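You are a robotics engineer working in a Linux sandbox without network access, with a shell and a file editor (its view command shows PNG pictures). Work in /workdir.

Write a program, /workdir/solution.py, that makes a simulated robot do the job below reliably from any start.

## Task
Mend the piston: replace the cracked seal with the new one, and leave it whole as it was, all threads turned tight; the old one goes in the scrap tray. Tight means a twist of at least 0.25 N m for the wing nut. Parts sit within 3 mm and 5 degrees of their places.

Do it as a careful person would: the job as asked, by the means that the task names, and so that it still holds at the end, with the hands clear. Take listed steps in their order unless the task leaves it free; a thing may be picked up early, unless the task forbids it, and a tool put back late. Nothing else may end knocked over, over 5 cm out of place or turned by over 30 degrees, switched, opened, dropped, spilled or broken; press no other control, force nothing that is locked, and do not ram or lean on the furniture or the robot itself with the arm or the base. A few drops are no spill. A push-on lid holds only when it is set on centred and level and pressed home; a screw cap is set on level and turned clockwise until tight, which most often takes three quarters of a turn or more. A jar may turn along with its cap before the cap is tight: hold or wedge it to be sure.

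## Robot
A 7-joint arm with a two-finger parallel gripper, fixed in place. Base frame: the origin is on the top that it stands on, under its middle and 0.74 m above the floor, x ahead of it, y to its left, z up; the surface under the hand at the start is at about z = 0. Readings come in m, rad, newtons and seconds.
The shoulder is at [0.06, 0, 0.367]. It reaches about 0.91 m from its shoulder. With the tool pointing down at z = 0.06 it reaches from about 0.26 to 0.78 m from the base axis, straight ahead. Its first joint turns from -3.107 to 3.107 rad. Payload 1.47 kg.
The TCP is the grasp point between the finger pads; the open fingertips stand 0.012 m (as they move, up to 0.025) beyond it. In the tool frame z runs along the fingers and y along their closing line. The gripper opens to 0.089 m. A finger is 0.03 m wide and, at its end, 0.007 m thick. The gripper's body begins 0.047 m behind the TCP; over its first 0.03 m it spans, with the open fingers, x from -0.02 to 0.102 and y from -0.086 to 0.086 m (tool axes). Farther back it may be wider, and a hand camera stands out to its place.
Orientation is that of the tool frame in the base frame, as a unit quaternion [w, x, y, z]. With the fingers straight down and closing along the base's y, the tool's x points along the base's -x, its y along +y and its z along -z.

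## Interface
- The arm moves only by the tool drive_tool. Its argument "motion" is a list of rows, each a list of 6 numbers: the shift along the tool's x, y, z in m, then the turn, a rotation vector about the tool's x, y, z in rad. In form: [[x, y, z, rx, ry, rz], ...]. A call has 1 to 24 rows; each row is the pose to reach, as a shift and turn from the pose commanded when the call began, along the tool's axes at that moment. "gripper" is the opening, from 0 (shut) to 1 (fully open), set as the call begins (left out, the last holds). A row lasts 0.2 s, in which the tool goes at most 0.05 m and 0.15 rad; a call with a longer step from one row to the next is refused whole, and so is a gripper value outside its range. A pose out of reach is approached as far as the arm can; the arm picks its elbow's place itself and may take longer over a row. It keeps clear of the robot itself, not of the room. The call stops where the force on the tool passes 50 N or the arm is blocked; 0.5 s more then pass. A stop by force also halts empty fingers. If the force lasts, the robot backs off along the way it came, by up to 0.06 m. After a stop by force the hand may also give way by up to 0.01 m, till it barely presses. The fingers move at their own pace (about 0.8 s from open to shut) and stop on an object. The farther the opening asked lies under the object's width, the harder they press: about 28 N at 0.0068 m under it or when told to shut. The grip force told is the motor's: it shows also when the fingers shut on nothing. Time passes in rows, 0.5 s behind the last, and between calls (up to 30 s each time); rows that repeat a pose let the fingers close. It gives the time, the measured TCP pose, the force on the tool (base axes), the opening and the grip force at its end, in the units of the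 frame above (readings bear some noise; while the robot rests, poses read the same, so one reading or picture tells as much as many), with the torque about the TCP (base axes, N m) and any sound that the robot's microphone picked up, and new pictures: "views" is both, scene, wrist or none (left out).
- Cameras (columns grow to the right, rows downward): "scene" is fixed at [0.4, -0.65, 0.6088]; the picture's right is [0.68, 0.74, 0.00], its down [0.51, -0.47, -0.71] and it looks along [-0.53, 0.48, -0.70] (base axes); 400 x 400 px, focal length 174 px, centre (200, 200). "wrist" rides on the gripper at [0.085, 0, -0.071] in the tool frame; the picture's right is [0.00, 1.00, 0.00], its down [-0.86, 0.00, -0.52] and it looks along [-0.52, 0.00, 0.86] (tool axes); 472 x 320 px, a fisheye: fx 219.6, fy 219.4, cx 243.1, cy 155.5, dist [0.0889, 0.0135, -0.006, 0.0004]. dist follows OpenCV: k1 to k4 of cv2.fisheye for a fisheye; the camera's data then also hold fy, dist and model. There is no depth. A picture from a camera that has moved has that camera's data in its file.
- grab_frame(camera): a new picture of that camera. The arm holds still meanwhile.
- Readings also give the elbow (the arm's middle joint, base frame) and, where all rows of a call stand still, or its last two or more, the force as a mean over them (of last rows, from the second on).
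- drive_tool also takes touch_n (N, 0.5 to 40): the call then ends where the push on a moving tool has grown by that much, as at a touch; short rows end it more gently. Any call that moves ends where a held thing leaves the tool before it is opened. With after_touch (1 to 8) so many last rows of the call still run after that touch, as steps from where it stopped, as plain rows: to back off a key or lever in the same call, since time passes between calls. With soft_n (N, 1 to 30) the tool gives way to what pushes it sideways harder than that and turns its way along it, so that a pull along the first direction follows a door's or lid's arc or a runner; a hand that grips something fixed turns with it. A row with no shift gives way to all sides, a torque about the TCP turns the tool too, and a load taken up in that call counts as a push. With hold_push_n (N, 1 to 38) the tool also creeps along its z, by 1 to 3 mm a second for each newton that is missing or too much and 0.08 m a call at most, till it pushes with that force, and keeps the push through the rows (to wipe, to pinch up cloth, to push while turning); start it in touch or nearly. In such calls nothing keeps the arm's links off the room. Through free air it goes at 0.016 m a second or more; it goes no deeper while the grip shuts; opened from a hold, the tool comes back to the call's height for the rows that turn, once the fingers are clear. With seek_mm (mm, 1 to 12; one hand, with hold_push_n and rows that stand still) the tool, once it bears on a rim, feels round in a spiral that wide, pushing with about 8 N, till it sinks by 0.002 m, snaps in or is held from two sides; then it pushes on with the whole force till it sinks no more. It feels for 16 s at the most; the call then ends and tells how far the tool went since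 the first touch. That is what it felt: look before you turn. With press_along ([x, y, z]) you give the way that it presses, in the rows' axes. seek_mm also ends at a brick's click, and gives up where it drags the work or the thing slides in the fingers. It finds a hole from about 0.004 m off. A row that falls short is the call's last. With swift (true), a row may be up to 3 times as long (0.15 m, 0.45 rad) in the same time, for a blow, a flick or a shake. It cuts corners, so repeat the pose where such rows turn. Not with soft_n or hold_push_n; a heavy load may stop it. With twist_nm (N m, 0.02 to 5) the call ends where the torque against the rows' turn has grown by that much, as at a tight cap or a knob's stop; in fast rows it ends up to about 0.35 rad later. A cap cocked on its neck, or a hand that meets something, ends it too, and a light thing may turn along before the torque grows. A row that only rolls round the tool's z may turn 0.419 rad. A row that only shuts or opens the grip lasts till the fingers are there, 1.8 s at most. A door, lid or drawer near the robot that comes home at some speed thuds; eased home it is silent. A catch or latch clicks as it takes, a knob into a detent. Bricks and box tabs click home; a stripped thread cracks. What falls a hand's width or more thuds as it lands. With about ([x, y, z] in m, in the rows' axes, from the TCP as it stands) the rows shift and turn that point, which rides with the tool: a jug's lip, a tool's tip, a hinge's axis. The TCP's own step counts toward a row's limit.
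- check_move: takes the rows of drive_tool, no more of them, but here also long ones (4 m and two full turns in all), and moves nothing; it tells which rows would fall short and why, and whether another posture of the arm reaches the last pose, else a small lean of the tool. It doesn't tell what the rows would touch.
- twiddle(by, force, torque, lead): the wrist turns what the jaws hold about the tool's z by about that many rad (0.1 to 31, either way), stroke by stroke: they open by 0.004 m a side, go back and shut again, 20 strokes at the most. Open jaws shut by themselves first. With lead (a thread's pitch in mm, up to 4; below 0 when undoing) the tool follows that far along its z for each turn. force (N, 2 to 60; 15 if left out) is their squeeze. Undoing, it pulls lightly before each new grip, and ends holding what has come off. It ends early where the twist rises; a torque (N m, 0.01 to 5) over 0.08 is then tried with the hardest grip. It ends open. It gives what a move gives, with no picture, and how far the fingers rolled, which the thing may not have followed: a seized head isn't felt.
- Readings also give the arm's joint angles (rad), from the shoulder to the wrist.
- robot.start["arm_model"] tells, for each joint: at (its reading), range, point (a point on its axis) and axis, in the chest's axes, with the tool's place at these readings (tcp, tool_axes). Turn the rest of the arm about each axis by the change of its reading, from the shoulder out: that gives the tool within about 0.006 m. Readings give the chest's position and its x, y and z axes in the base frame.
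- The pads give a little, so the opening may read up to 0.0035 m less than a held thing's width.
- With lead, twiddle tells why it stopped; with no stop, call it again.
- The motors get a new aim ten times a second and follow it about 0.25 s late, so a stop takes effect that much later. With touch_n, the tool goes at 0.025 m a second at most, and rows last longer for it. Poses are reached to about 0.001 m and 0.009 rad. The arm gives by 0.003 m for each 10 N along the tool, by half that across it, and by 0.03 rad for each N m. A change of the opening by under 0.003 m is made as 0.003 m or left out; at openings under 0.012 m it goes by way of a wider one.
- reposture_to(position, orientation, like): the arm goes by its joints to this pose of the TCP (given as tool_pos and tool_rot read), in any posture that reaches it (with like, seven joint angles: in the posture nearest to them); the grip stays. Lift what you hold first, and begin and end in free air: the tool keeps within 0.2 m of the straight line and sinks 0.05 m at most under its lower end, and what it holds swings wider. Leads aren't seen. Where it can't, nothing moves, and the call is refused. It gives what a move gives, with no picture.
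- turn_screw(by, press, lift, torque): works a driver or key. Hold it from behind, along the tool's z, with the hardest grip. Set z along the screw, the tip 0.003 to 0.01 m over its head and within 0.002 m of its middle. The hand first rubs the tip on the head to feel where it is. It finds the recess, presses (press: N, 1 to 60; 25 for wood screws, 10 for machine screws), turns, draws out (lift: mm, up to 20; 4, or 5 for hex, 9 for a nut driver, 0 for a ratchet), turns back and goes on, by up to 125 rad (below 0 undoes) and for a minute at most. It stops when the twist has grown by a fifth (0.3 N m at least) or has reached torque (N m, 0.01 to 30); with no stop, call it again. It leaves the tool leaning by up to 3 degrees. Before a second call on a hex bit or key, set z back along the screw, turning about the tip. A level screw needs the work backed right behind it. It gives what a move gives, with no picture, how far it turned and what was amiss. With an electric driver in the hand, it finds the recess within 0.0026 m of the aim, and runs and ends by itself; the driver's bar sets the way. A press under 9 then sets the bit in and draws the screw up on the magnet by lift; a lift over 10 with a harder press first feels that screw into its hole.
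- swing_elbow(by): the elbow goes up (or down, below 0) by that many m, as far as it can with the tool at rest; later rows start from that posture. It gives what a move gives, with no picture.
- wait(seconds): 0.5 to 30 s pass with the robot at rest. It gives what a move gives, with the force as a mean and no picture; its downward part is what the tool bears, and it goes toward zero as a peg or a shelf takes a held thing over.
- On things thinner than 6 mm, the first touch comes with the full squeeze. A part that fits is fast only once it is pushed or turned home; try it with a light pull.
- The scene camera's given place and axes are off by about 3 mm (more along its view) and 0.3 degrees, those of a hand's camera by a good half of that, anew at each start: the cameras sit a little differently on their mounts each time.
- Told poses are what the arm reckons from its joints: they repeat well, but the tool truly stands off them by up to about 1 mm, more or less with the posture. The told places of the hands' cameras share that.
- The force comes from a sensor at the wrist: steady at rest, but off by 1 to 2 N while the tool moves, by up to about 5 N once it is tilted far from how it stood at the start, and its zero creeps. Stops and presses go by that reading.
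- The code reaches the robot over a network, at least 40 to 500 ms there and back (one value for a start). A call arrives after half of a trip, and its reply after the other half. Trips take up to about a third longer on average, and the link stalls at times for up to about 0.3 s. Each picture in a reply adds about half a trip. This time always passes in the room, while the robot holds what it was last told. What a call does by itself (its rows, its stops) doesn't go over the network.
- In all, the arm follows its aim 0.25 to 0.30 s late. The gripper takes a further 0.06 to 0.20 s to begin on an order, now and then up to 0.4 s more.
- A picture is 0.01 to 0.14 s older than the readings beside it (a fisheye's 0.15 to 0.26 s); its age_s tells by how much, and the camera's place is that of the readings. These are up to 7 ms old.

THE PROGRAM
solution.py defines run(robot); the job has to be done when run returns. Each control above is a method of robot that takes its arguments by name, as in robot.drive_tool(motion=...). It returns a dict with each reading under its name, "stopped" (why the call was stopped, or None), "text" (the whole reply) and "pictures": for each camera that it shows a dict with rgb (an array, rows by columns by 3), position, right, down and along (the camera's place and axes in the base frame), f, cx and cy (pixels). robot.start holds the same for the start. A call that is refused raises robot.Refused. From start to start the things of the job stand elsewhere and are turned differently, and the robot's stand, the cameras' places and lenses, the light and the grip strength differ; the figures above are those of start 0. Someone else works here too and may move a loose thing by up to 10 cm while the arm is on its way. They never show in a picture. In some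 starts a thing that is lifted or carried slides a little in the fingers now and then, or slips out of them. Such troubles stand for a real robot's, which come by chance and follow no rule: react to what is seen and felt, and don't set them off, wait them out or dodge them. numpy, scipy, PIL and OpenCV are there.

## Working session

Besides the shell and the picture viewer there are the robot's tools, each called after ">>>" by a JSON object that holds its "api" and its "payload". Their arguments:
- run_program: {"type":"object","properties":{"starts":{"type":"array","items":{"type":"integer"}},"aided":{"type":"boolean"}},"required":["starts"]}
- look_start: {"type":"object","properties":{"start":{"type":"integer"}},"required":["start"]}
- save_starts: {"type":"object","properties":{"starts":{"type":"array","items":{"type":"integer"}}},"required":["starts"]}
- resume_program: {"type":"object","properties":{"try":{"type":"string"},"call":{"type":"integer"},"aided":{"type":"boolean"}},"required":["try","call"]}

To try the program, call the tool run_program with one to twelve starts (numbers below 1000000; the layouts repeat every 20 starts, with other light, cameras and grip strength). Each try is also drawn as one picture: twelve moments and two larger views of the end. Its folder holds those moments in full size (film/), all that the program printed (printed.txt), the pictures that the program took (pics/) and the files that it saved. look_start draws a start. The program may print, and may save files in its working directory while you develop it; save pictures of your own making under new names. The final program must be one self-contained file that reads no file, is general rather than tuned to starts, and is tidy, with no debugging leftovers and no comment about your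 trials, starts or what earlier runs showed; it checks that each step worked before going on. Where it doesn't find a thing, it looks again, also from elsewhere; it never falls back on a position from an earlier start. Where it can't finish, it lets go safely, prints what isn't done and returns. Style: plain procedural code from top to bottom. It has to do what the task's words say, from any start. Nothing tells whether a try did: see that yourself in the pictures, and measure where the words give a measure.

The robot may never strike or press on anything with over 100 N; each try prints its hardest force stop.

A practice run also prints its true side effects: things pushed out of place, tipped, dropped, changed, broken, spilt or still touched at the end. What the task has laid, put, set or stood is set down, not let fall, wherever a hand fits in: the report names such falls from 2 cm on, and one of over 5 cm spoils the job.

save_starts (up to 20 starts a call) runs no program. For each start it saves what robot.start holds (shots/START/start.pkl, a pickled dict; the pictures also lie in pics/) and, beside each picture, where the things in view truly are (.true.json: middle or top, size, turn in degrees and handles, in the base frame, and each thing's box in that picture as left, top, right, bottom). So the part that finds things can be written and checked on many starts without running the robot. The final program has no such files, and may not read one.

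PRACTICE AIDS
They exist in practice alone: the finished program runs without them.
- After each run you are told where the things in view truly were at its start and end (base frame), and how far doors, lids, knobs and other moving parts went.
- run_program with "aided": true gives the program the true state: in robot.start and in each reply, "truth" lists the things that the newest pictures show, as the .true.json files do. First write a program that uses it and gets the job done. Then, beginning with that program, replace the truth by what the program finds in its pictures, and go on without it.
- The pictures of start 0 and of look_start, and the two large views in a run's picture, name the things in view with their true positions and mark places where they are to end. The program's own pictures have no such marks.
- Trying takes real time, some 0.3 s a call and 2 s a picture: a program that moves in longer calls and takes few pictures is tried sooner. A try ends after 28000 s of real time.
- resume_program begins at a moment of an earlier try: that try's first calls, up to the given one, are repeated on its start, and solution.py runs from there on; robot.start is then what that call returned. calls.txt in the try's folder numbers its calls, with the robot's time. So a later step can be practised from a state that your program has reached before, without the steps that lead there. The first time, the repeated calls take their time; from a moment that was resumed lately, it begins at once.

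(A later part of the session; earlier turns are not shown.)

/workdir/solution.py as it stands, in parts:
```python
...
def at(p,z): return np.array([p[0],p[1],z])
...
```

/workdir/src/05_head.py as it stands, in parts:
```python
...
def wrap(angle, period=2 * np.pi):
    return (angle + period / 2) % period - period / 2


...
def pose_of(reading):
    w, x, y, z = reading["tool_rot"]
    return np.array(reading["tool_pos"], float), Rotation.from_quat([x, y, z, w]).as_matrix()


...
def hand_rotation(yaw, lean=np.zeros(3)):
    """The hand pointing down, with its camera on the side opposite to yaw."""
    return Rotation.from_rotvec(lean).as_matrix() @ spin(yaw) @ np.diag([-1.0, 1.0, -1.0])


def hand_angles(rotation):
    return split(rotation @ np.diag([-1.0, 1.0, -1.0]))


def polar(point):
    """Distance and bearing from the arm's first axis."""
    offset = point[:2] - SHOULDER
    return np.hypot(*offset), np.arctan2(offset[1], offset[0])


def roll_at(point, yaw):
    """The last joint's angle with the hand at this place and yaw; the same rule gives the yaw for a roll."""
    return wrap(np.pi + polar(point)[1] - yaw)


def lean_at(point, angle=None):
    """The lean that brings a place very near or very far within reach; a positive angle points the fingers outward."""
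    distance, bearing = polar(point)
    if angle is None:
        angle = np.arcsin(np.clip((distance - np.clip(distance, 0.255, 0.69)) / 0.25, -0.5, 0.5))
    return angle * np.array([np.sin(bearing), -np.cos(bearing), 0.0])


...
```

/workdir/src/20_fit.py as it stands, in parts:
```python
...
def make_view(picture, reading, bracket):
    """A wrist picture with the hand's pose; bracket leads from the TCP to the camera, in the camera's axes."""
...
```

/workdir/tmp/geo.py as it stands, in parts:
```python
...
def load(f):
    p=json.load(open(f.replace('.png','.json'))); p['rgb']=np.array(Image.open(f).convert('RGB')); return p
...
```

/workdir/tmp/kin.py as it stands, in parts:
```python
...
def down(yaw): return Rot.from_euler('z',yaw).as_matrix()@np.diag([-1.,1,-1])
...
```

View /workdir/start0/pics/000_wrist.png

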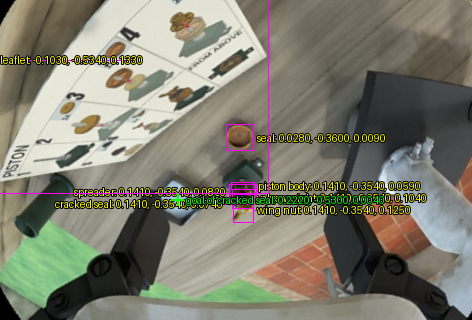

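View /workdir/tmp/m_scene0.png

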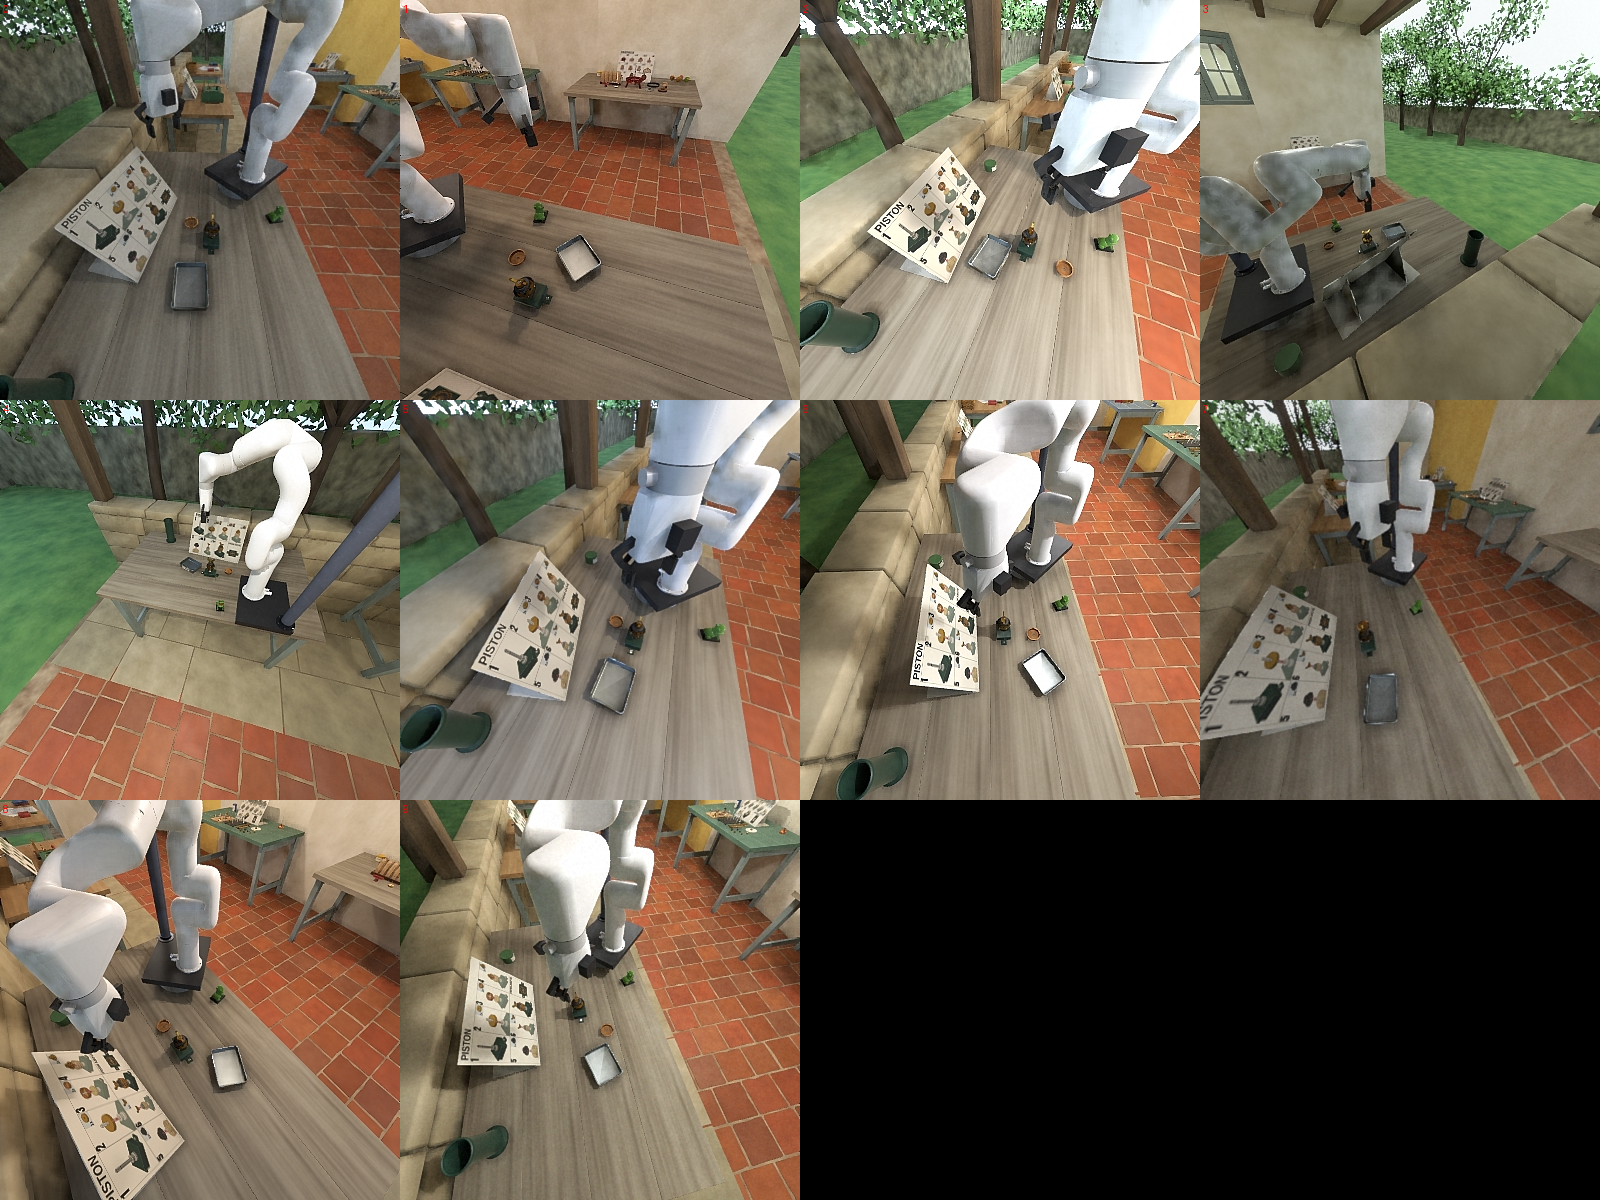

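```bash
cd /workdir; cat > tmp/lay.py <<'EOF_PY'
import json,glob,pickle,numpy as np
def truth(s):
    T={}
    for f in glob.glob(f'shots/{s}/pics/*.true.json'):
        for t in json.load(open(f))['things']: T[t['name']]=t
    return T
if __name__=='__main__':
  for s in range(20):
    T=truth(s); st=pickle.load(open(f'shots/{s}/start.pkl','rb'))
    def f(n):
        if n not in T: return f'{n}: -'
        t=T[n]; c=np.array(t.get('centre',t.get('top'))); d=c[:2]-[.06,0]
        return '%s (%.3f %.3f) r%.2f b%4.0f y%4.0f'%(n[:6],c[0],c[1],np.hypot(*d),np.degrees(np.arctan2(d[1],d[0])),t['yaw'])
    print(s,'|'.join(f(n) for n in ('wing nut','seal','scrap tray','leaflet')),st['tool_pos'],np.round(st['joint angles'],1).tolist(),[n for n in T if n not in ('wing nut','seal','scrap tray','leaflet','piston body','spreader','valve weight','cracked seal')])
EOF_PY
python tmp/lay.py; cat runs/008_start0/solution.py | sed -n 45,140p
```

```text
0 wing n (0.141 -0.354) r0.36 b -77 y 135|seal (0.028 -0.360) r0.36 b -95 y-116|scrap  (0.222 -0.530) r0.55 b -73 y 138|leafle (-0.103 -0.534) r0.56 b-107 y 124 [-0.1002, -0.3498, 0.3744] [-2.1, -0.3, 0.1, 2.2, 0.0, 1.2, 1.1] []
1 wing n (0.283 -0.424) r0.48 b -62 y 135|seal (0.269 -0.282) r0.35 b -53 y -99|scrap  (0.459 -0.391) r0.56 b -44 y  96|leaflet: - [0.46, -0.0515, 0.318] [-1.6, -0.9, 1.2, 2.2, 0.8, 1.4, 2.3] ['frog']
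2 wing n (0.141 -0.424) r0.43 b -79 y 135|seal (0.271 -0.346) r0.41 b -59 y 146|scrap  (0.127 -0.572) r0.58 b -83 y 128|leaflet: - [0.2407, -0.4448, 0.4096] [-1.2, 0.0, -0.0, 1.8, 0.0, 1.3, 2.0] []
3 wing n (0.450 0.100) r0.40 b  14 y-180|seal (0.251 0.235) r0.30 b  51 y-157|scrap  (0.648 0.150) r0.61 b  14 y 173|leafle (0.384 -0.147) r0.36 b -24 y-169 [0.4327, 0.0253, 0.3536] [1.4, -0.9, -1.0, 2.3, -0.7, 1.5, -2.4] []
4 wing n (0.350 -0.200) r0.35 b -35 y-180|seal (0.222 -0.255) r0.30 b -58 y 176|scrap  (0.512 -0.250) r0.52 b -29 y 153|leafle (0.360 -0.494) r0.58 b -59 y 173 [0.4184, -0.3002, 0.3549] [-0.7, -0.0, 0.0, 2.0, 0.0, 1.2, 2.4] []
5 wing n (0.177 -0.248) r0.27 b -65 y 135|seal (0.078 -0.275) r0.28 b -86 y -29|scrap  (0.289 -0.399) r0.46 b -60 y 131|leafle (0.038 -0.536) r0.54 b -92 y 150 [0.2079, -0.3042, 0.3879] [-1.2, -0.5, 0.1, 2.3, 0.0, 1.3, 2.0] []
6 wing n (0.177 -0.389) r0.41 b -73 y 135|seal (0.285 -0.313) r0.39 b -54 y 106|scrap  (0.407 -0.412) r0.54 b -50 y 165|leafle (0.055 -0.566) r0.57 b -91 y 139 [0.1973, -0.4738, 0.3758] [-1.3, 0.1, -0.0, 1.8, 0.0, 1.2, 1.9] []
7 wing n (0.141 -0.495) r0.50 b -81 y 135|seal (0.068 -0.438) r0.44 b -89 y  66|scrap  (0.316 -0.634) r0.68 b -68 y 121|leaflet: - [0.1681, -0.3744, 0.4158] [-1.4, -0.3, 0.1, 2.1, 0.0, 1.3, 1.8] ['frog']
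8 wing n (0.106 -0.389) r0.39 b -83 y 135|seal (0.006 -0.303) r0.31 b-100 y   1|scrap  (0.296 -0.428) r0.49 b -61 y 110|leafle (-0.046 -0.637) r0.65 b -99 y 144 [-0.0157, -0.4822, 0.3414] [-1.7, 0.1, -0.0, 1.9, 0.0, 1.2, 1.4] []
9 wing n (0.106 -0.389) r0.39 b -83 y 135|seal (0.274 -0.403) r0.46 b -62 y-117|scrap  (0.338 -0.538) r0.61 b -63 y 151|leaflet: - [0.1994, -0.4611, 0.3901] [-1.3, 0.0, -0.0, 1.8, 0.0, 1.3, 1.9] []
10 wing n (0.071 -0.424) r0.42 b -89 y 135|seal (0.029 -0.305) r0.31 b -96 y  84|scrap  (0.244 -0.624) r0.65 b -74 y 107|leafle (-0.180 -0.575) r0.62 b-113 y 151 [-0.2166, -0.3507, 0.3382] [-2.3, -0.1, 0.0, 2.1, 0.0, 1.1, 0.9] ['tallow tin']
11 wing n (0.283 -0.424) r0.48 b -62 y 135|seal (0.270 -0.304) r0.37 b -55 y -53|scrap  (0.476 -0.564) r0.70 b -54 y 147|leaflet: - [0.2506, -0.3145, 0.4175] [-1.1, -0.4, 0.1, 2.2, 0.0, 1.4, 2.1] []
12 wing n (0.300 -0.200) r0.31 b -40 y-180|seal (0.244 -0.025) r0.19 b  -8 y -71|scrap  (0.473 -0.061) r0.42 b  -8 y 170|leafle (0.275 -0.411) r0.46 b -62 y 178 [0.2697, -0.4565, 0.3866] [-1.1, 0.1, -0.0, 1.8, 0.0, 1.3, 2.0] []
13 wing n (0.177 -0.460) r0.47 b -76 y 135|seal (0.313 -0.444) r0.51 b -60 y  -3|scrap  (0.245 -0.674) r0.70 b -75 y 130|leaflet: - [0.2337, -0.3217, 0.3679] [-1.2, -0.4, 0.1, 2.3, 0.0, 1.2, 2.0] ['frog']
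14 wing n (0.212 -0.354) r0.39 b -67 y 135|seal (0.131 -0.260) r0.27 b -75 y-163|scrap  (0.387 -0.402) r0.52 b -51 y 102|leafle (0.067 -0.458) r0.46 b -89 y 143 [0.1913, -0.4938, 0.3693] [-1.3, 0.1, -0.0, 1.8, 0.0, 1.2, 1.8] []
15 wing n (0.141 -0.283) r0.29 b -74 y 135|seal (0.282 -0.253) r0.34 b -49 y  38|scrap  (0.304 -0.416) r0.48 b -60 y 138|leafle (-0.006 -0.454) r0.46 b -98 y 118 [0.1355, -0.3607, 0.3712] [-1.5, -0.4, 0.1, 2.3, 0.0, 1.2, 1.7] []
16 wing n (0.212 -0.424) r0.45 b -70 y 135|seal (0.330 -0.394) r0.48 b -56 y  -2|scrap  (0.425 -0.508) r0.63 b -54 y 163|leafle (0.048 -0.559) r0.56 b -91 y 152 [0.0789, -0.4843, 0.3865] [-1.5, 0.0, -0.0, 1.8, 0.0, 1.3, 1.6] []
17 wing n (0.212 -0.495) r0.52 b -73 y 135|seal (0.234 -0.386) r0.42 b -66 y 138|scrap  (0.420 -0.648) r0.74 b -61 y 116|leafle (0.094 -0.719) r0.72 b -87 y 139 [0.0327, -0.4717, 0.3437] [-1.6, 0.0, 0.0, 2.0, 0.0, 1.1, 1.5] []
18 wing n (0.071 -0.424) r0.42 b -89 y 135|seal (-0.003 -0.344) r0.35 b-100 y-149|scrap  (0.207 -0.550) r0.57 b -75 y 139|leaflet: - [0.1528, -0.3375, 0.367] [-1.4, -0.4, 0.1, 2.3, 0.0, 1.2, 1.8] ['frog']
19 wing n (0.141 -0.354) r0.36 b -77 y 135|seal (0.304 -0.349) r0.43 b -55 y 144|scrap  (0.237 -0.581) r0.61 b -73 y 126|leafle (-0.015 -0.698) r0.70 b -96 y 134 [-0.1023, -0.4404, 0.3165] [-1.9, 0.0, -0.0, 2.1, 0.0, 1.1, 1.2] ['tallow tin']
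    S.r=S.robot.drive_tool(motion=[[0]*6],gripper=g,**kw)
def up(dz,**kw): return go(S.p+[0,0,dz],**kw)
P=np.array([0.1414,-0.3536,0])
Y=np.radians(135)
def at(p,z): return np.array([p[0],p[1],z])
def repo(p,yaw):
    R=down(yaw); x,y,z,w=Rot.from_matrix(R).as_quat()
    th=np.arctan2(p[1],p[0]-0.06)
    q7=(np.pi+th-yaw+np.pi)%(2*np.pi)-np.pi
    S.r=S.robot.reposture_to(position=[float(v) for v in p],orientation=[w,x,y,z],like=[th,0,0,2.3,0,0.9,q7]); S.p=np.array(p); S.R=R; show('repo'); log(S.r['joint angles'])
def run(robot):
    init(robot); S.R=down(Y)
    log(S.r['joint angles'])
    go(at(P,0.3)); repo(at(P,0.3),Y)
    sp=[0.2698,-0.2907]
    go(at(sp,0.19),down(np.radians(110)),gripper=0.45); go(at(sp,0.028)); grip(0); show('nut'); log(S.r['joint angles']); go(at(sp,0.19)); shot('nut held','wing nut')
    y0=np.radians(103+150)
    go(at(P,0.19),down(y0)); log(S.r['joint angles']); shot('nut held','wing nut')
    go(at(P,0.158)); go(at(P,0.145),step=0.0005,touch_n=3); show('touch'); shot('nut on','wing nut')
    for k in range(10):
        go(S.p+[0,0,-0.0002],turn=-np.pi/6,ang=0.15); show('in%d'%k)
    log(S.r['joint angles']); shot('nut in','wing nut')
    z=S.p[2]
    up(0.005,step=0.0005,touch_n=3); show('pull')
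    if not S.r['stopped']: return
    for k in range(22):
        grip(0.65); go(at(P,z),down(np.radians(103+90)),turn=np.pi if k else np.pi*4/3,ang=0.4) 
        grip(0); z-=0.00075
        ok=go(at(P,z),turn=-np.pi,ang=0.1,twist_nm=0.15); show('turn%d'%k)
        if not ok: break
    shot('nut down','wing nut'); log(S.r['joint angles'])
    for k in range(14):
        go(S.p,turn=-np.radians(6),ang=0.03); S.r=robot.wait(seconds=0.5); show('tight%d'%k)
        if abs(S.r['moment'][2])>0.7: break
    shot('nut tight','wing nut')
    grip(0.65); go(at(P,0.3))
    for yaw in (45,135):
        repo([0.27,-0.53,0.38],np.radians(yaw)); robot.wait(seconds=0.5); r=robot.grab_frame(camera='scene'); S.shots.append(('hand',r,dict(S.r)))
        grip(1)
    log(robot.check_move(motion=[[0,0,0,0,0,6.0]]))
    save()
```

```bash
cd /workdir; cat runs/008_start0/log.txt | cut -c1-260 | tail -60; cat tmp/kin.py
```

```text
[-2.897, 1.386, 1.758, 2.485, -1.332, 1.564, 0.386]
repo t 556.6 [ 141.2 -354.1  299.7] err [-0.2 -0.5 -0.3] yaw135.2 F [-0.2, -0.1, -0.1] M [0.01, -0.03, 0.0] op 0.04 0.0 
[-1.363, -0.33, 0.017, 2.456, 0.005, 1.012, -0.567]
nut t 563.9 [ 270.3 -290.9   29. ] err [ 0.5 -0.2  1. ] yaw110.0 F [-0.5, -0.4, -0.2] M [0.07, -0.05, 0.0] op 0.0212 28.0 mean force: [-0.44, -0.28, -0.19]
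[-1.08, 0.449, 0.07, 2.594, -0.312, 0.105, 0.515]
       wing nut [0.27, -0.291, 0.174] 110.0 0
[-1.211, -0.113, -0.136, 2.609, -0.028, 0.642, -2.597]
       wing nut [0.141, -0.355, 0.174] -107.0 0
touch t 581.5 [ 141.3 -353.3  150.5] err [-0.1  0.3  0. ] yaw-107.1 F [-0.3, -0.2, 0.0] M [0.05, -0.04, 0.01] op 0.0212 27.3 stopped in row 17: TOUCH
       wing nut [0.141, -0.354, 0.134] -107.0 0
in0 t 585.4 [ 141.4 -353.3  150.4] err [0.  0.3 0.1] yaw-136.9 F [-0.7, -0.2, 0.1] M [0.03, -0.04, 0.05] op 0.0212 28.6 
in1 t 587.2 [ 141.4 -353.3  150.2] err [0.  0.3 0.1] yaw-166.8 F [-0.1, -0.2, -0.1] M [0.03, -0.05, 0.05] op 0.0212 28.1 
in2 t 589.0 [ 141.4 -353.4  150.1] err [0.  0.2 0.2] yaw163.2 F [-0.5, -0.2, 0.0] M [0.03, -0.02, 0.04] op 0.0212 27.7 
in3 t 590.8 [ 141.4 -353.4  150. ] err [0.  0.2 0.3] yaw133.1 F [-0.2, -0.2, 0.1] M [0.03, -0.03, 0.02] op 0.0212 28.1 
in4 t 592.6 [ 141.2 -353.6  150. ] err [-0.2  0.   0.5] yaw103.2 F [0.0, -0.3, -0.1] M [0.04, -0.02, 0.01] op 0.0212 28.1 
in5 t 594.4 [ 141.2 -353.6  149.9] err [-0.2  0.   0.6] yaw73.1 F [-0.3, -0.1, -0.2] M [0.02, -0.01, 0.03] op 0.0212 27.9 
in6 t 596.2 [ 141.2 -353.6  149.7] err [-0.2  0.   0.6] yaw42.8 F [0.0, 0.0, -0.1] M [0.01, -0.04, 0.01] op 0.0212 28.4 
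in7 t 598.0 [ 141.2 -353.6  149.6] err [-0.2  0.   0.7] yaw13.1 F [-0.6, -0.1, -0.1] M [0.01, -0.03, 0.03] op 0.0212 28.2 
in8 t 599.8 [ 141.2 -353.5  149.5] err [-0.2  0.1  0.8] yaw-17.1 F [-0.2, -0.1, 0.0] M [0.04, -0.06, 0.03] op 0.0212 28.1 
in9 t 601.6 [ 141.4 -353.4  149.5] err [0.  0.2 1. ] yaw-47.0 F [-0.8, 1.1, 2.4] M [0.03, -0.02, 0.05] op 0.0212 28.1 
[-1.066, 0.007, -0.279, 2.635, 0.007, 0.497, 2.615]
       wing nut [0.141, -0.354, 0.133] -47.0 0
pull t 605.5 [ 141.4 -353.4  149.5] err [0.  0.2 0. ] yaw-47.0 F [-0.3, 0.3, -0.4] M [-0.02, -0.04, -0.03] op 0.0212 27.5 stopped in row 5: TOUCH
turn0 t 620.5 [ 141.2 -353.4  147.2] err [-0.2  0.2 -0.5] yaw13.2 F [-0.1, 0.1, -0.2] M [0.01, -0.05, 0.02] op 0.0216 28.1 
turn1 t 635.0 [ 141.2 -353.4  146.4] err [-0.2  0.2 -0.6] yaw13.1 F [-0.5, 0.0, -0.3] M [0.01, -0.05, 0.03] op 0.0216 28.0 
turn2 t 649.4 [ 141.5 -353.5  145.6] err [ 0.1  0.1 -0.6] yaw13.1 F [-0.4, -0.5, -0.2] M [0.04, -0.05, 0.02] op 0.0216 27.5 
turn3 t 664.0 [ 141.9 -353.5  145.2] err [ 0.5  0.1 -0.3] yaw13.2 F [1.3, 2.2, 0.2] M [0.05, -0.08, 0.04] op 0.0212 28.2 
turn4 t 678.5 [ 141.5 -353.6  144.1] err [ 0.1  0.  -0.6] yaw13.2 F [-0.2, -0.2, -0.3] M [0.0, -0.04, 0.02] op 0.0216 28.5 
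turn5 t 693.0 [ 141.6 -353.2  143.2] err [ 0.2  0.4 -0.8] yaw13.1 F [-0.1, -0.2, -0.1] M [0.02, -0.03, 0.02] op 0.0216 27.8 
turn6 t 707.5 [ 141.5 -353.2  142.3] err [ 0.1  0.4 -0.9] yaw13.1 F [-0.3, -0.2, 0.0] M [0.0, -0.05, 0.04] op 0.0216 27.5 
turn7 t 721.8 [ 141.3 -353.7  141.7] err [-0.1 -0.1 -0.8] yaw13.2 F [-0.2, 0.0, -0.2] M [0.02, -0.02, 0.03] op 0.0216 28.3 
turn8 t 736.4 [ 141.4 -353.2  141.3] err [ 0.   0.4 -0.4] yaw13.2 F [-0.2, -0.1, -0.1] M [0.03, -0.02, 0.04] op 0.0212 28.2 
turn9 t 750.9 [ 141.4 -353.5  140.2] err [ 0.   0.1 -0.8] yaw13.2 F [0.1, -0.2, 0.0] M [0.04, -0.01, 0.03] op 0.0216 27.5 
turn10 t 760.8 [ 141.4 -353.7  140.4] err [ 0.  -0.1  0. ] yaw111.2 F [-0.1, 0.0, 0.9] M [0.02, -0.04, -0.1] op 0.0212 27.5 stopped in row 16: the torque grew by the amount asked; the commanded pose is now the measured one
       wing nut [0.141, -0.354, 0.125] -90.0 0
[-0.689, 0.044, -0.646, 2.641, 0.058, 0.463, -0.185]
tight0 t 766.1 [ 141.4 -353.8  140.7] err [ 0.  -0.2  0.3] yaw105.8 F [-0.5, 0.5, 3.1] M [0.05, 0.0, 0.16] op 0.0212 28.1 mean force: [-0.56, 0.57, 2.98]
tight1 t 769.4 [ 141.4 -354.3  140.9] err [ 0.  -0.7  0.5] yaw99.8 F [-0.4, 0.5, 3.1] M [0.04, 0.01, 0.14] op 0.0212 27.7 mean force: [-0.45, 0.48, 3.13]
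tight2 t 772.6 [ 141.4 -354.1  141.2] err [ 0.  -0.5  0.8] yaw94.0 F [-0.6, 0.1, 3.7] M [0.01, 0.03, 0.17] op 0.0212 28.2 mean force: [-0.73, -0.09, 3.7]
tight3 t 776.0 [ 141.1 -354.   141.3] err [-0.3 -0.4  0.9] yaw87.6 F [-1.8, -1.2, 3.3] M [0.01, 0.06, 0.11] op 0.0212 28.4 mean force: [-1.84, -1.13, 3.33]
tight4 t 779.2 [ 141.1 -354.3  141.4] err [-0.3 -0.7  1. ] yaw81.8 F [-2.3, -0.5, 6.1] M [0.03, 0.09, 0.12] op 0.0208 27.9 mean force: [-2.4, -0.37, 6.13]
tight5 t 782.3 [ 141.1 -354.2  141.4] err [-0.3 -0.6  1. ] yaw75.6 F [-2.4, -0.1, 6.1] M [0.03, 0.11, 0.13] op 0.0212 28.0 mean force: [-2.59, -0.07, 6.16]
tight6 t 785.6 [ 141.  -354.1  141.5] err [-0.4 -0.5  1.1] yaw69.6 F [-2.1, -0.1, 6.3] M [0.05, 0.08, 0.12] op 0.0212 28.1 mean force: [-2.25, -0.01, 6.31]
tight7 t 788.8 [ 141.  -353.9  141.5] err [-0.4 -0.3  1.1] yaw63.8 F [-2.3, 0.1, 6.3] M [0.02, 0.09, 0.19] op 0.0208 27.8 mean force: [-2.29, 0.01, 6.36]
tight8 t 792.1 [ 141.1 -353.7  141.5] err [-0.3 -0.1  1.1] yaw58.2 F [-0.8, 1.1, 6.8] M [0.12, 0.08, 0.24] op 0.0212 27.6 mean force: [-0.89, 1.07, 6.79]
tight9 t 795.3 [ 141.1 -353.7  141.5] err [-0.3 -0.1  1.1] yaw52.1 F [-1.1, 1.1, 6.9] M [0.07, 0.07, 0.29] op 0.0212 27.4 mean force: [-1.13, 1.16, 6.89]
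tight10 t 798.5 [ 141.  -353.6  141.5] err [-0.4  0.   1.1] yaw46.2 F [-1.0, 1.3, 6.8] M [0.05, 0.1, 0.32] op 0.0212 28.1 mean force: [-1.16, 1.21, 6.82]
tight11 t 801.7 [ 141.4 -353.6  141.5] err [0.  0.  1.1] yaw42.3 F [-3.2, 0.1, 5.8] M [0.05, 0.02, 1.41] op 0.022 27.7 mean force: [-3.08, 0.2, 5.96]
       wing nut [0.141, -0.354, 0.125] -108.0 0
repo t 809.8 [ 270.2 -530.9  379.8] err [ 0.2 -0.9 -0.2] yaw44.8 F [0.0, -0.4, 0.3] M [0.06, 0.01, 0.0] op 0.0576 0.0 
[-1.155, 0.33, -0.045, 1.466, 0.012, 1.349, 1.159]
repo t 816.4 [ 270.1 -530.   380. ] err [0.1 0.  0. ] yaw134.9 F [0.3, -0.1, 0.1] M [0.01, 0.05, 0.0] op 0.0888 0.0 
[-1.197, 0.323, 0.005, 1.475, -0.003, 1.342, -0.405]
{'stopped': None, 'text': 'would fall short: row 1 (row 1: joint 7 at its end (1 is at the shoulder); short by 0.0 m and 1.868 rad; another posture of the arm reaches the last pose)', 'would fall short': 'row 1 (row 1: joint 7 at its end (1 is at the shoulder)
import pickle,numpy as np,json
from scipy.spatial.transform import Rotation as Rot
from scipy.optimize import least_squares
d=pickle.load(open('shots/0/start.pkl','rb')); M=d['arm_model']
def fk(q,pts=False):
    R=np.eye(3);t=np.zeros(3);P=[]
    for a,p,ax,qq in zip(M['at'],M['point'],M['axis'],q):
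        p=np.array(p);P.append(R@p+t+[0,0,0.367]); r=Rot.from_rotvec(np.array(ax)*(qq-a)).as_matrix()
        t=t+R@(p-r@p); R=R@r
    if pts: return np.array(P)
    return R@np.array(M['tcp'])+t+[0,0,0.367], R@np.array(M['tool_axes']).T
def down(yaw): return Rot.from_euler('z',yaw).as_matrix()@np.diag([-1.,1,-1])
if __name__=='__main__':
  for z in (0.024,0.09,0.19,0.38):
    for r in (0.15,0.186,0.22,0.25,0.28,0.32,0.4,0.6,0.7,0.75):
        def f(x):
            p,R=fk([0,x[0],0,x[1],0,x[2],0]); return np.r_[p-[0.06+r,0,z],0.2*Rot.from_matrix(R@down(np.pi).T).as_rotvec()]
        s=least_squares(f,[0.2,2.4,0.5]); print(z,r,np.round(s.x,2),'%.4f'%np.linalg.norm(s.fun), np.round(fk([0,s.x[0],0,s.x[1],0,s.x[2],0],1)[[3,5]][:,[0,2]].ravel(),2))
```

Create /workdir/src/10_shapes.py:
```python
# ---------------------------------------------------------------- models of the parts

def make_shape(sections, wing=None, ports=None):
    """A solid of revolution from closed (radius, height) sections in mm, with two flat wings or six ports if given."""
    def mask(polygons):
        grid = np.zeros((640, 160), np.uint8)
        for polygon in polygons:
            cv2.fillPoly(grid, [np.round(np.array(polygon) / CELL).astype(np.int32)], 1)
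        return cv2.erode(grid, np.ones((3, 3), np.uint8)) > 0

    circles = [(0.0, 0.0, radius, height) for radius, height in sorted({c for section in sections for c in section})]
    if ports:
        circles += [(ports[0] * np.cos(a), ports[0] * np.sin(a), *ports[1:]) for a in np.arange(6) * np.pi / 3]
    points, tangents = [], []
    for x, y, radius, height in circles:
        for a in np.linspace(0, 2 * np.pi, int(radius * 2.5), endpoint=False):
            points.append([x + radius * np.cos(a), y + radius * np.sin(a), height])
            tangents.append([-np.sin(a), np.cos(a), 0.0])
    for (x0, z0), (x1, z1) in zip(wing or [], (wing or [])[1:]):
        length = np.hypot(x1 - x0, z1 - z0)
        for t in np.arange(1.0, length, 1.5) / length:
            for sx, sy in ((1, 1), (1, -1), (-1, 1), (-1, -1)):
                points.append([sx * (x0 + t * (x1 - x0)), sy * WING_HALF, z0 + t * (z1 - z0)])
                tangents.append([sx * (x1 - x0) / length, 0.0, (z1 - z0) / length])
    walls = [(a, b) for section in sections for a, b in zip(section, section[1:]) if b[1] - a[1] > 3]
    return SimpleNamespace(points=np.array(points) * MM, tangents=np.array(tangents), walls=walls,
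                           body=mask(sections), wings=mask([wing]) if wing else None)


def raised(section, height):
    return [(r, z + height) for r, z in section]


def make_part(name, shape, seat, width, top, bite, period=None):
    """seat: its height on the rod; width, top, bite: it is gripped where it is that wide, that far below that height;
    period: the turn after which it looks the same, if it is not round."""
    return SimpleNamespace(name=name, shape=shape, seat=seat, width=width, top=top, bite=bite, period=period,
                           pose=None, in_hand=None, seen_in_hand=None)


def make_parts():
    return SimpleNamespace(
        nut=make_part("wing nut", make_shape([NUT], wing=WING), 0.112, 0.0212, 0.014, 0.011, np.pi),
        weight=make_part("valve weight", make_shape([WEIGHT]), 0.095, 0.026, 0.017, 0.0072),
        spreader=make_part("spreader", make_shape([SPREADER], ports=SPREADER_PORTS), 0.069, 0.024, 0.026, 0.0105,
                           np.pi / 3),
        old_seal=make_part("cracked seal", make_shape([SEAL]), 0.066, 0.0576, 0.017, 0.013),
        new_seal=make_part("seal", make_shape([SEAL]), 0.066, 0.0576, 0.017, 0.013))


def whole_piston():
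    return make_shape([BODY, raised(SEAL, 66), raised(SPREADER, 69), raised(WEIGHT, 95), raised(NUT, 112)],
                      wing=raised(WING, 112))
```

```text
Existing file was successfully overwritten at /workdir/src/10_shapes.py
```

Create /workdir/src/40_motion.py:
```python
# ---------------------------------------------------------------- moving the arm

def hand(job):
    return pose_of(job.reading)


def drive(job, rows, **options):
    """Run the rows; returns whether they ran to their end."""
    job.reading = job.robot.drive_tool(motion=np.array(rows, float).tolist(), **options)
    return not job.reading["stopped"] and "out of reach" not in job.reading["text"]


def move(job, pose, step=0.035, **options):
    """Go straight to the pose, rolling the way that the last joint allows; returns whether nothing stopped the hand."""
    yaw_end, lean_end = hand_angles(pose[1])
    while True:
        here, rotation = hand(job)
        yaw, lean = hand_angles(rotation)
        joint = job.reading["joint angles"][6]
        roll = joint + wrap(roll_at(here, yaw) - joint)
        turn = wrap(polar(pose[0])[1] - polar(here)[1]) - (roll_at(pose[0], yaw_end) - roll)
        count = int(max(np.linalg.norm(pose[0] - here) / step, (abs(turn) + np.linalg.norm(lean_end - lean)) / 0.14)) + 1
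        rows = []
        for t in np.arange(1, min(count, 21) + 1) / count:
            reached = hand_rotation(yaw + t * turn, lean + t * (lean_end - lean))
            rows.append(np.r_[t * (pose[0] - here) @ rotation, Rotation.from_matrix(rotation.T @ reached).as_rotvec()])
        if not drive(job, rows, **options):
            return False
        if count <= 21:
            return True


def go(job, pose, **options):
    """A move through free air, which nothing should stop."""
    if not move(job, pose, **options) and np.linalg.norm(hand(job)[0] - pose[0]) > 0.01:
        raise Setback("the hand did not get where it was sent")


def shift(job, offset, step=0.03, **options):
    """Shift the hand along a straight line without turning it; returns whether nothing stopped it."""
    count = int(np.ceil(np.linalg.norm(offset) / step))
    row = np.r_[np.asarray(offset) @ hand(job)[1] / max(count, 1), 0.0, 0.0, 0.0]
    return all(drive(job, np.outer(np.arange(1, min(count - done, 24) + 1), row), **options)
               for done in range(0, count, 24))


def rise(job, z):
    """Go straight up to this height, leaning as the reach demands."""
    here, rotation = hand(job)
    if here[2] < z - 0.002:
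        shift(job, (z - here[2]) * UP)


def set_opening(job, width):
    drive(job, [np.zeros(6)], gripper=float(np.clip(width / FULL_OPENING, 0.0, 1.0)))


def reposture(job, pose):
    """Go to the pose with the elbow up and the arm in one plane."""
    x, y, z, w = Rotation.from_matrix(pose[1]).as_quat()
    like = [polar(pose[0])[1], 0.0, 0.0, 2.3, 0.0, 0.9, roll_at(pose[0], hand_angles(pose[1])[0])]
    try:
        job.reading = job.robot.reposture_to(position=pose[0].tolist(), orientation=[w, x, y, z],
                                             like=[float(angle) for angle in like])
    except job.robot.Refused:
        go(job, pose)


def travel(job, pose, **options):
    """Go up, across above the rod's height and down to the pose; an elbow that has wandered is put back on the way."""
    height = max(CARRY_Z, pose[0][2])
    rise(job, height)
    joints = job.reading["joint angles"]
    if abs(joints[2]) > 0.5 or abs(joints[4]) > 0.9:
        rise(job, FREE_Z)
        reposture(job, hand(job))
    go(job, (at(pose[0], height), pose[1]), **options)
    if pose[0][2] < height:
        go(job, pose)


def look(job):
    """A wrist picture, taken at rest."""
    drive(job, [np.zeros(6)], views="wrist")
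    return make_view(job.reading["pictures"]["wrist"], job.reading, job.bracket)


def survey_pose(bearing, distance=0.52):
    """High over the table, with the camera looking nearly straight down."""
    point = at(SHOULDER + distance * np.array([np.cos(bearing), np.sin(bearing)]), SURVEY_Z)
    return point, hand_rotation(np.pi + bearing, lean_at(point, 0.43))
```

```text
New file created successfully at /workdir/src/40_motion.py
```

```bash
cd /workdir; grep -rh "out of reach" runs/*/log.txt runs/*/printed.txt runs/*/calls.txt 2>/dev/null | cut -c1-400 | head -5; head -30 runs/008_start0/calls.txt | cut -c1-200; cat runs/008_start0/printed.txt | head; python - <<'EOF_PY'
import pickle
for t,r,s in pickle.load(open('runs/007_start0/shots.pkl','rb'))[:3]:
    print(t, r.keys(), r['pictures']['wrist'].keys()); print(s['text'])
    print(r['truth'])
EOF_PY
```

```text
1 4.8 s drive_tool
2 6.2 s drive_tool
3 7.7 s wait
4 8.2 s grab_frame
5 9.5 s drive_tool
6 10.8 s drive_tool
7 11.9 s drive_tool
8 13.1 s drive_tool
9 14.3 s drive_tool
10 15.5 s drive_tool
11 16.8 s drive_tool
12 18.0 s drive_tool
13 19.2 s drive_tool
14 20.4 s drive_tool
15 21.6 s drive_tool
16 22.8 s drive_tool
17 24.5 s drive_tool
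18 26.3 s drive_tool
19 28.0 s drive_tool
20 32.0 s drive_tool
21 34.2 s drive_tool
22 36.8 s drive_tool
23 38.6 s drive_tool
24 41.8 s drive_tool
25 43.3 s drive_tool
26 45.9 s drive_tool
27 47.7 s drive_tool
28 50.9 s drive_tool
29 52.7 s drive_tool
30 55.2 s drive_tool
seal dict_keys(['stopped', 'text', 'taken', 'truth', 'pictures']) dict_keys(['position', 'right', 'down', 'along', 'f', 'cx', 'cy', 'fy', 'dist', 'model', 'age_s', 'rgb'])
time_s: 294.8
tool_pos: [0.028, -0.3612, 0.1863]
tool_rot: [0.001, 0.985, 0.172, -0.002]
ft_force: [-0.2, -0.3, 0.4]
moment: [0.05, -0.03, 0.0]
opening: 0.076
gripper_force: 0.0
joint angles: [-3.063, 2.054, 1.922, 2.48, -1.63, 2.157, -1.035]
elbow: [-0.2029, -0.07, 0.247]
out of reach, approached as far as the arm can: row 1 (row 1: joint 1, 2 at its end (1 is at the shoulder); short by 0.034 m and 0.0 rad)
joints allow a turn about the tool's z of: [4.014, -1.92]
chest position: [0.0001, -0.0001, 0.3671]
chest axes: [[1.0, 0.0, 0.0], [0.0, 1.0, 0.0], [0.0, 0.0, 1.0]]
[{'name': 'piston body', 'centre': [0.141, -0.354, 0.059], 'size': [0.052, 0.052, 0.014], 'yaw': 135.0, 'tilt': 0, 'foot_top_z': [0.052, 0.066]}, {'name': 'seal', 'centre': [0.028, -0.36, 0.009], 'size': [0.058, 0.058, 0.017], 'yaw': -116.0, 'tilt': 0, 'foot_top_z': [0.0, 0.017]}, {'name': 'spreader', 'centre': [0.208, -0.23, 0.013], 'size': [0.047, 0.047, 0.026], 'yaw': 135.0, 'tilt': 0, 'foot_top_z': [0.0, 0.026]}, {'name': 'valve weight', 'centre': [0.33, -0.351, 0.009], 'size': [0.042, 0.042, 0.017], 'yaw': 135.0, 'tilt': 0, 'foot_top_z': [0.0, 0.017]}, {'name': 'wing nut', 'centre': [0.27, -0.291, 0.013], 'size': [0.052, 0.022, 0.025], 'yaw': 110.0, 'tilt': 0, 'foot_top_z': [0.0, 0.025]}, {'name': 'cracked seal', 'centre': [0.222, -0.53, 0.013], 'size': [0.058, 0.058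, 0.017], 'yaw': 135.0, 'tilt': 0, 'foot_top_z': [0.004, 0.021]}, {'name': 'scrap tray', 'top': [0.222, -0.53, 0.004], 'size': [0.134, 0.104], 'yaw': 138.0}, {'name': 'leaflet', 'centre': [-0.103, -0.534, 0.133], 'size': [0.42, 0.193, 0.265], 'yaw': 124.0, 'tilt': 0, 'foot_top_z': [0.0, 0.265]}, {'name': 'scrap tray', 'centre': [0.222, -0.53, 0.016], 'size': [0.14, 0.11, 0.032], 'yaw': 138.0, 'tilt': 0, 'foot_top_z': [0.0, 0.032]}, {'name': 'frog', 'centre': [0.255, -0.071, 0.038], 'size': [0.048, 0.062, 0.075], 'yaw': 147.0, 'tilt': 0, 'foot_top_z': [0.0, 0.075]}]
seal gripped dict_keys(['stopped', 'text', 'taken', 'truth', 'pictures']) dict_keys(['position', 'right', 'down', 'along', 'f', 'cx', 'cy', 'fy', 'dist', 'model', 'age_s', 'rgb'])
time_s: 300.0
tool_pos: [0.0289, -0.3623, 0.1829]
tool_rot: [-0.004, 0.985, 0.172, -0.001]
ft_force: [0.0, -0.2, 0.0]
mean force: [-0.12, -0.15, 0.12]
moment: [0.03, 0.0, 0.01]
opening: 0.0
gripper_force: 22.0
joint angles: [-3.058, 2.051, 1.913, 2.47, -1.632, 2.157, -1.033]
elbow: [-0.2033, -0.072, 0.247]
joints allow a turn about the tool's z of: [4.014, -1.92]
chest position: [0.0001, -0.0001, 0.3671]
chest axes: [[1.0, 0.0, 0.0], [0.0, 1.0, 0.0], [0.0, 0.0, 1.0]]
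[{'name': 'piston body', 'centre': [0.141, -0.354, 0.059], 'size': [0.052, 0.052, 0.014], 'yaw': 135.0, 'tilt': 0, 'foot_top_z': [0.052, 0.066]}, {'name': 'seal', 'centre': [0.028, -0.36, 0.009], 'size': [0.058, 0.058, 0.017], 'yaw': -116.0, 'tilt': 0, 'foot_top_z': [0.0, 0.017]}, {'name': 'spreader', 'centre': [0.208, -0.23, 0.013], 'size': [0.047, 0.047, 0.026], 'yaw': 135.0, 'tilt': 0, 'foot_top_z': [0.0, 0.026]}, {'name': 'valve weight', 'centre': [0.33, -0.351, 0.009], 'size': [0.042, 0.042, 0.017], 'yaw': 135.0, 'tilt': 0, 'foot_top_z': [0.0, 0.017]}, {'name': 'wing nut', 'centre': [0.27, -0.291, 0.013], 'size': [0.052, 0.022, 0.025], 'yaw': 110.0, 'tilt': 0, 'foot_top_z': [0.0, 0.025]}, {'name': 'cracked seal', 'centre': [0.222, -0.53, 0.013], 'size': [0.058, 0.058, 0.017], 'yaw': 135.0, 'tilt': 0, 'foot_top_z': [0.004, 0.021]}, {'name': 'scrap tray', 'top': [0.222, -0.53, 0.004], 'size': [0.134, 0.104], 'yaw': 138.0}, {'name': 'leaflet', 'centre': [-0.103, -0.534, 0.133], 'size': [0.42, 0.193, 0.265], 'yaw': 124.0, 'tilt': 0, 'foot_top_z': [0.0, 0.265]}, {'name': 'scrap tray', 'centre': [0.222, -0.53, 0.016], 'size': [0.14, 0.11, 0.032], 'yaw': 138.0, 'tilt': 0, 'foot_top_z': [0.0, 0.032]}, {'name': 'frog', 'centre': [0.255, -0.071, 0.038], 'size': [0.048, 0.062, 0.075], 'yaw': 147.0, 'tilt': 0, 'foot_top_z': [0.0, 0.075]}]
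seal held dict_keys(['stopped', 'text', 'taken', 'truth', 'pictures']) dict_keys(['position', 'right', 'down', 'along', 'f', 'cx', 'cy', 'fy', 'dist', 'model', 'age_s', 'rgb'])
time_s: 307.0
tool_pos: [0.1433, -0.3565, 0.3479]
tool_rot: [-0.001, 0.924, -0.383, -0.004]
ft_force: [-0.1, -0.2, 0.1]
moment: [0.03, -0.02, 0.0]
opening: 0.0
gripper_force: 22.4
joint angles: [-2.768, 1.379, 2.15, 2.222, -1.04, 1.897, 0.382]
elbow: [-0.1869, -0.1439, 0.451]
joints allow a turn about the tool's z of: [2.793, -3.665]
chest position: [0.0001, -0.0001, 0.3671]
chest axes: [[1.0, 0.0, 0.0], [0.0, 1.0, 0.0], [0.0, 0.0, 1.0]]
[{'name': 'piston body', 'centre': [0.141, -0.354, 0.059], 'size': [0.052, 0.052, 0.014], 'yaw': 135.0, 'tilt': 0, 'foot_top_z': [0.052, 0.066]}, {'name': 'seal', 'centre': [0.028, -0.36, 0.009], 'size': [0.058, 0.058, 0.017], 'yaw': -116.0, 'tilt': 0, 'foot_top_z': [0.0, 0.017]}, {'name': 'spreader', 'centre': [0.208, -0.23, 0.013], 'size': [0.047, 0.047, 0.026], 'yaw': 135.0, 'tilt': 0, 'foot_top_z': [0.0, 0.026]}, {'name': 'valve weight', 'centre': [0.33, -0.351, 0.009], 'size': [0.042, 0.042, 0.017], 'yaw': 135.0, 'tilt': 0, 'foot_top_z': [0.0, 0.017]}, {'name': 'wing nut', 'centre': [0.27, -0.291, 0.013], 'size': [0.052, 0.022, 0.025], 'yaw': 110.0, 'tilt': 0, 'foot_top_z': [0.0, 0.025]}, {'name': 'cracked seal', 'centre': [0.222, -0.53, 0.013], 'size': [0.058, 0.058, 0.017], 'yaw': 135.0, 'tilt': 0, 'foot_top_z': [0.004, 0.021]}, {'name': 'scrap tray', 'top': [0.222, -0.53, 0.004], 'size': [0.134, 0.104], 'yaw': 138.0}, {'name': 'scrap tray', 'centre': [0.222, -0.53, 0.016], 'size': [0.14, 0.11, 0.032], 'yaw': 138.0, 'tilt': 0, 'foot_top_z': [0.0, 0.032]}, {'name': 'leaflet', 'centre': [-0.103, -0.534, 0.133], 'size': [0.42, 0.193, 0.265], 'yaw': 124.0, 'tilt':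 0, 'foot_top_z': [0.0, 0.265]}, {'name': 'frog', 'centre': [0.255, -0.071, 0.038], 'size': [0.048, 0.062, 0.075], 'yaw': 147.0, 'tilt': 0, 'foot_top_z': [0.0, 0.075]}]
```

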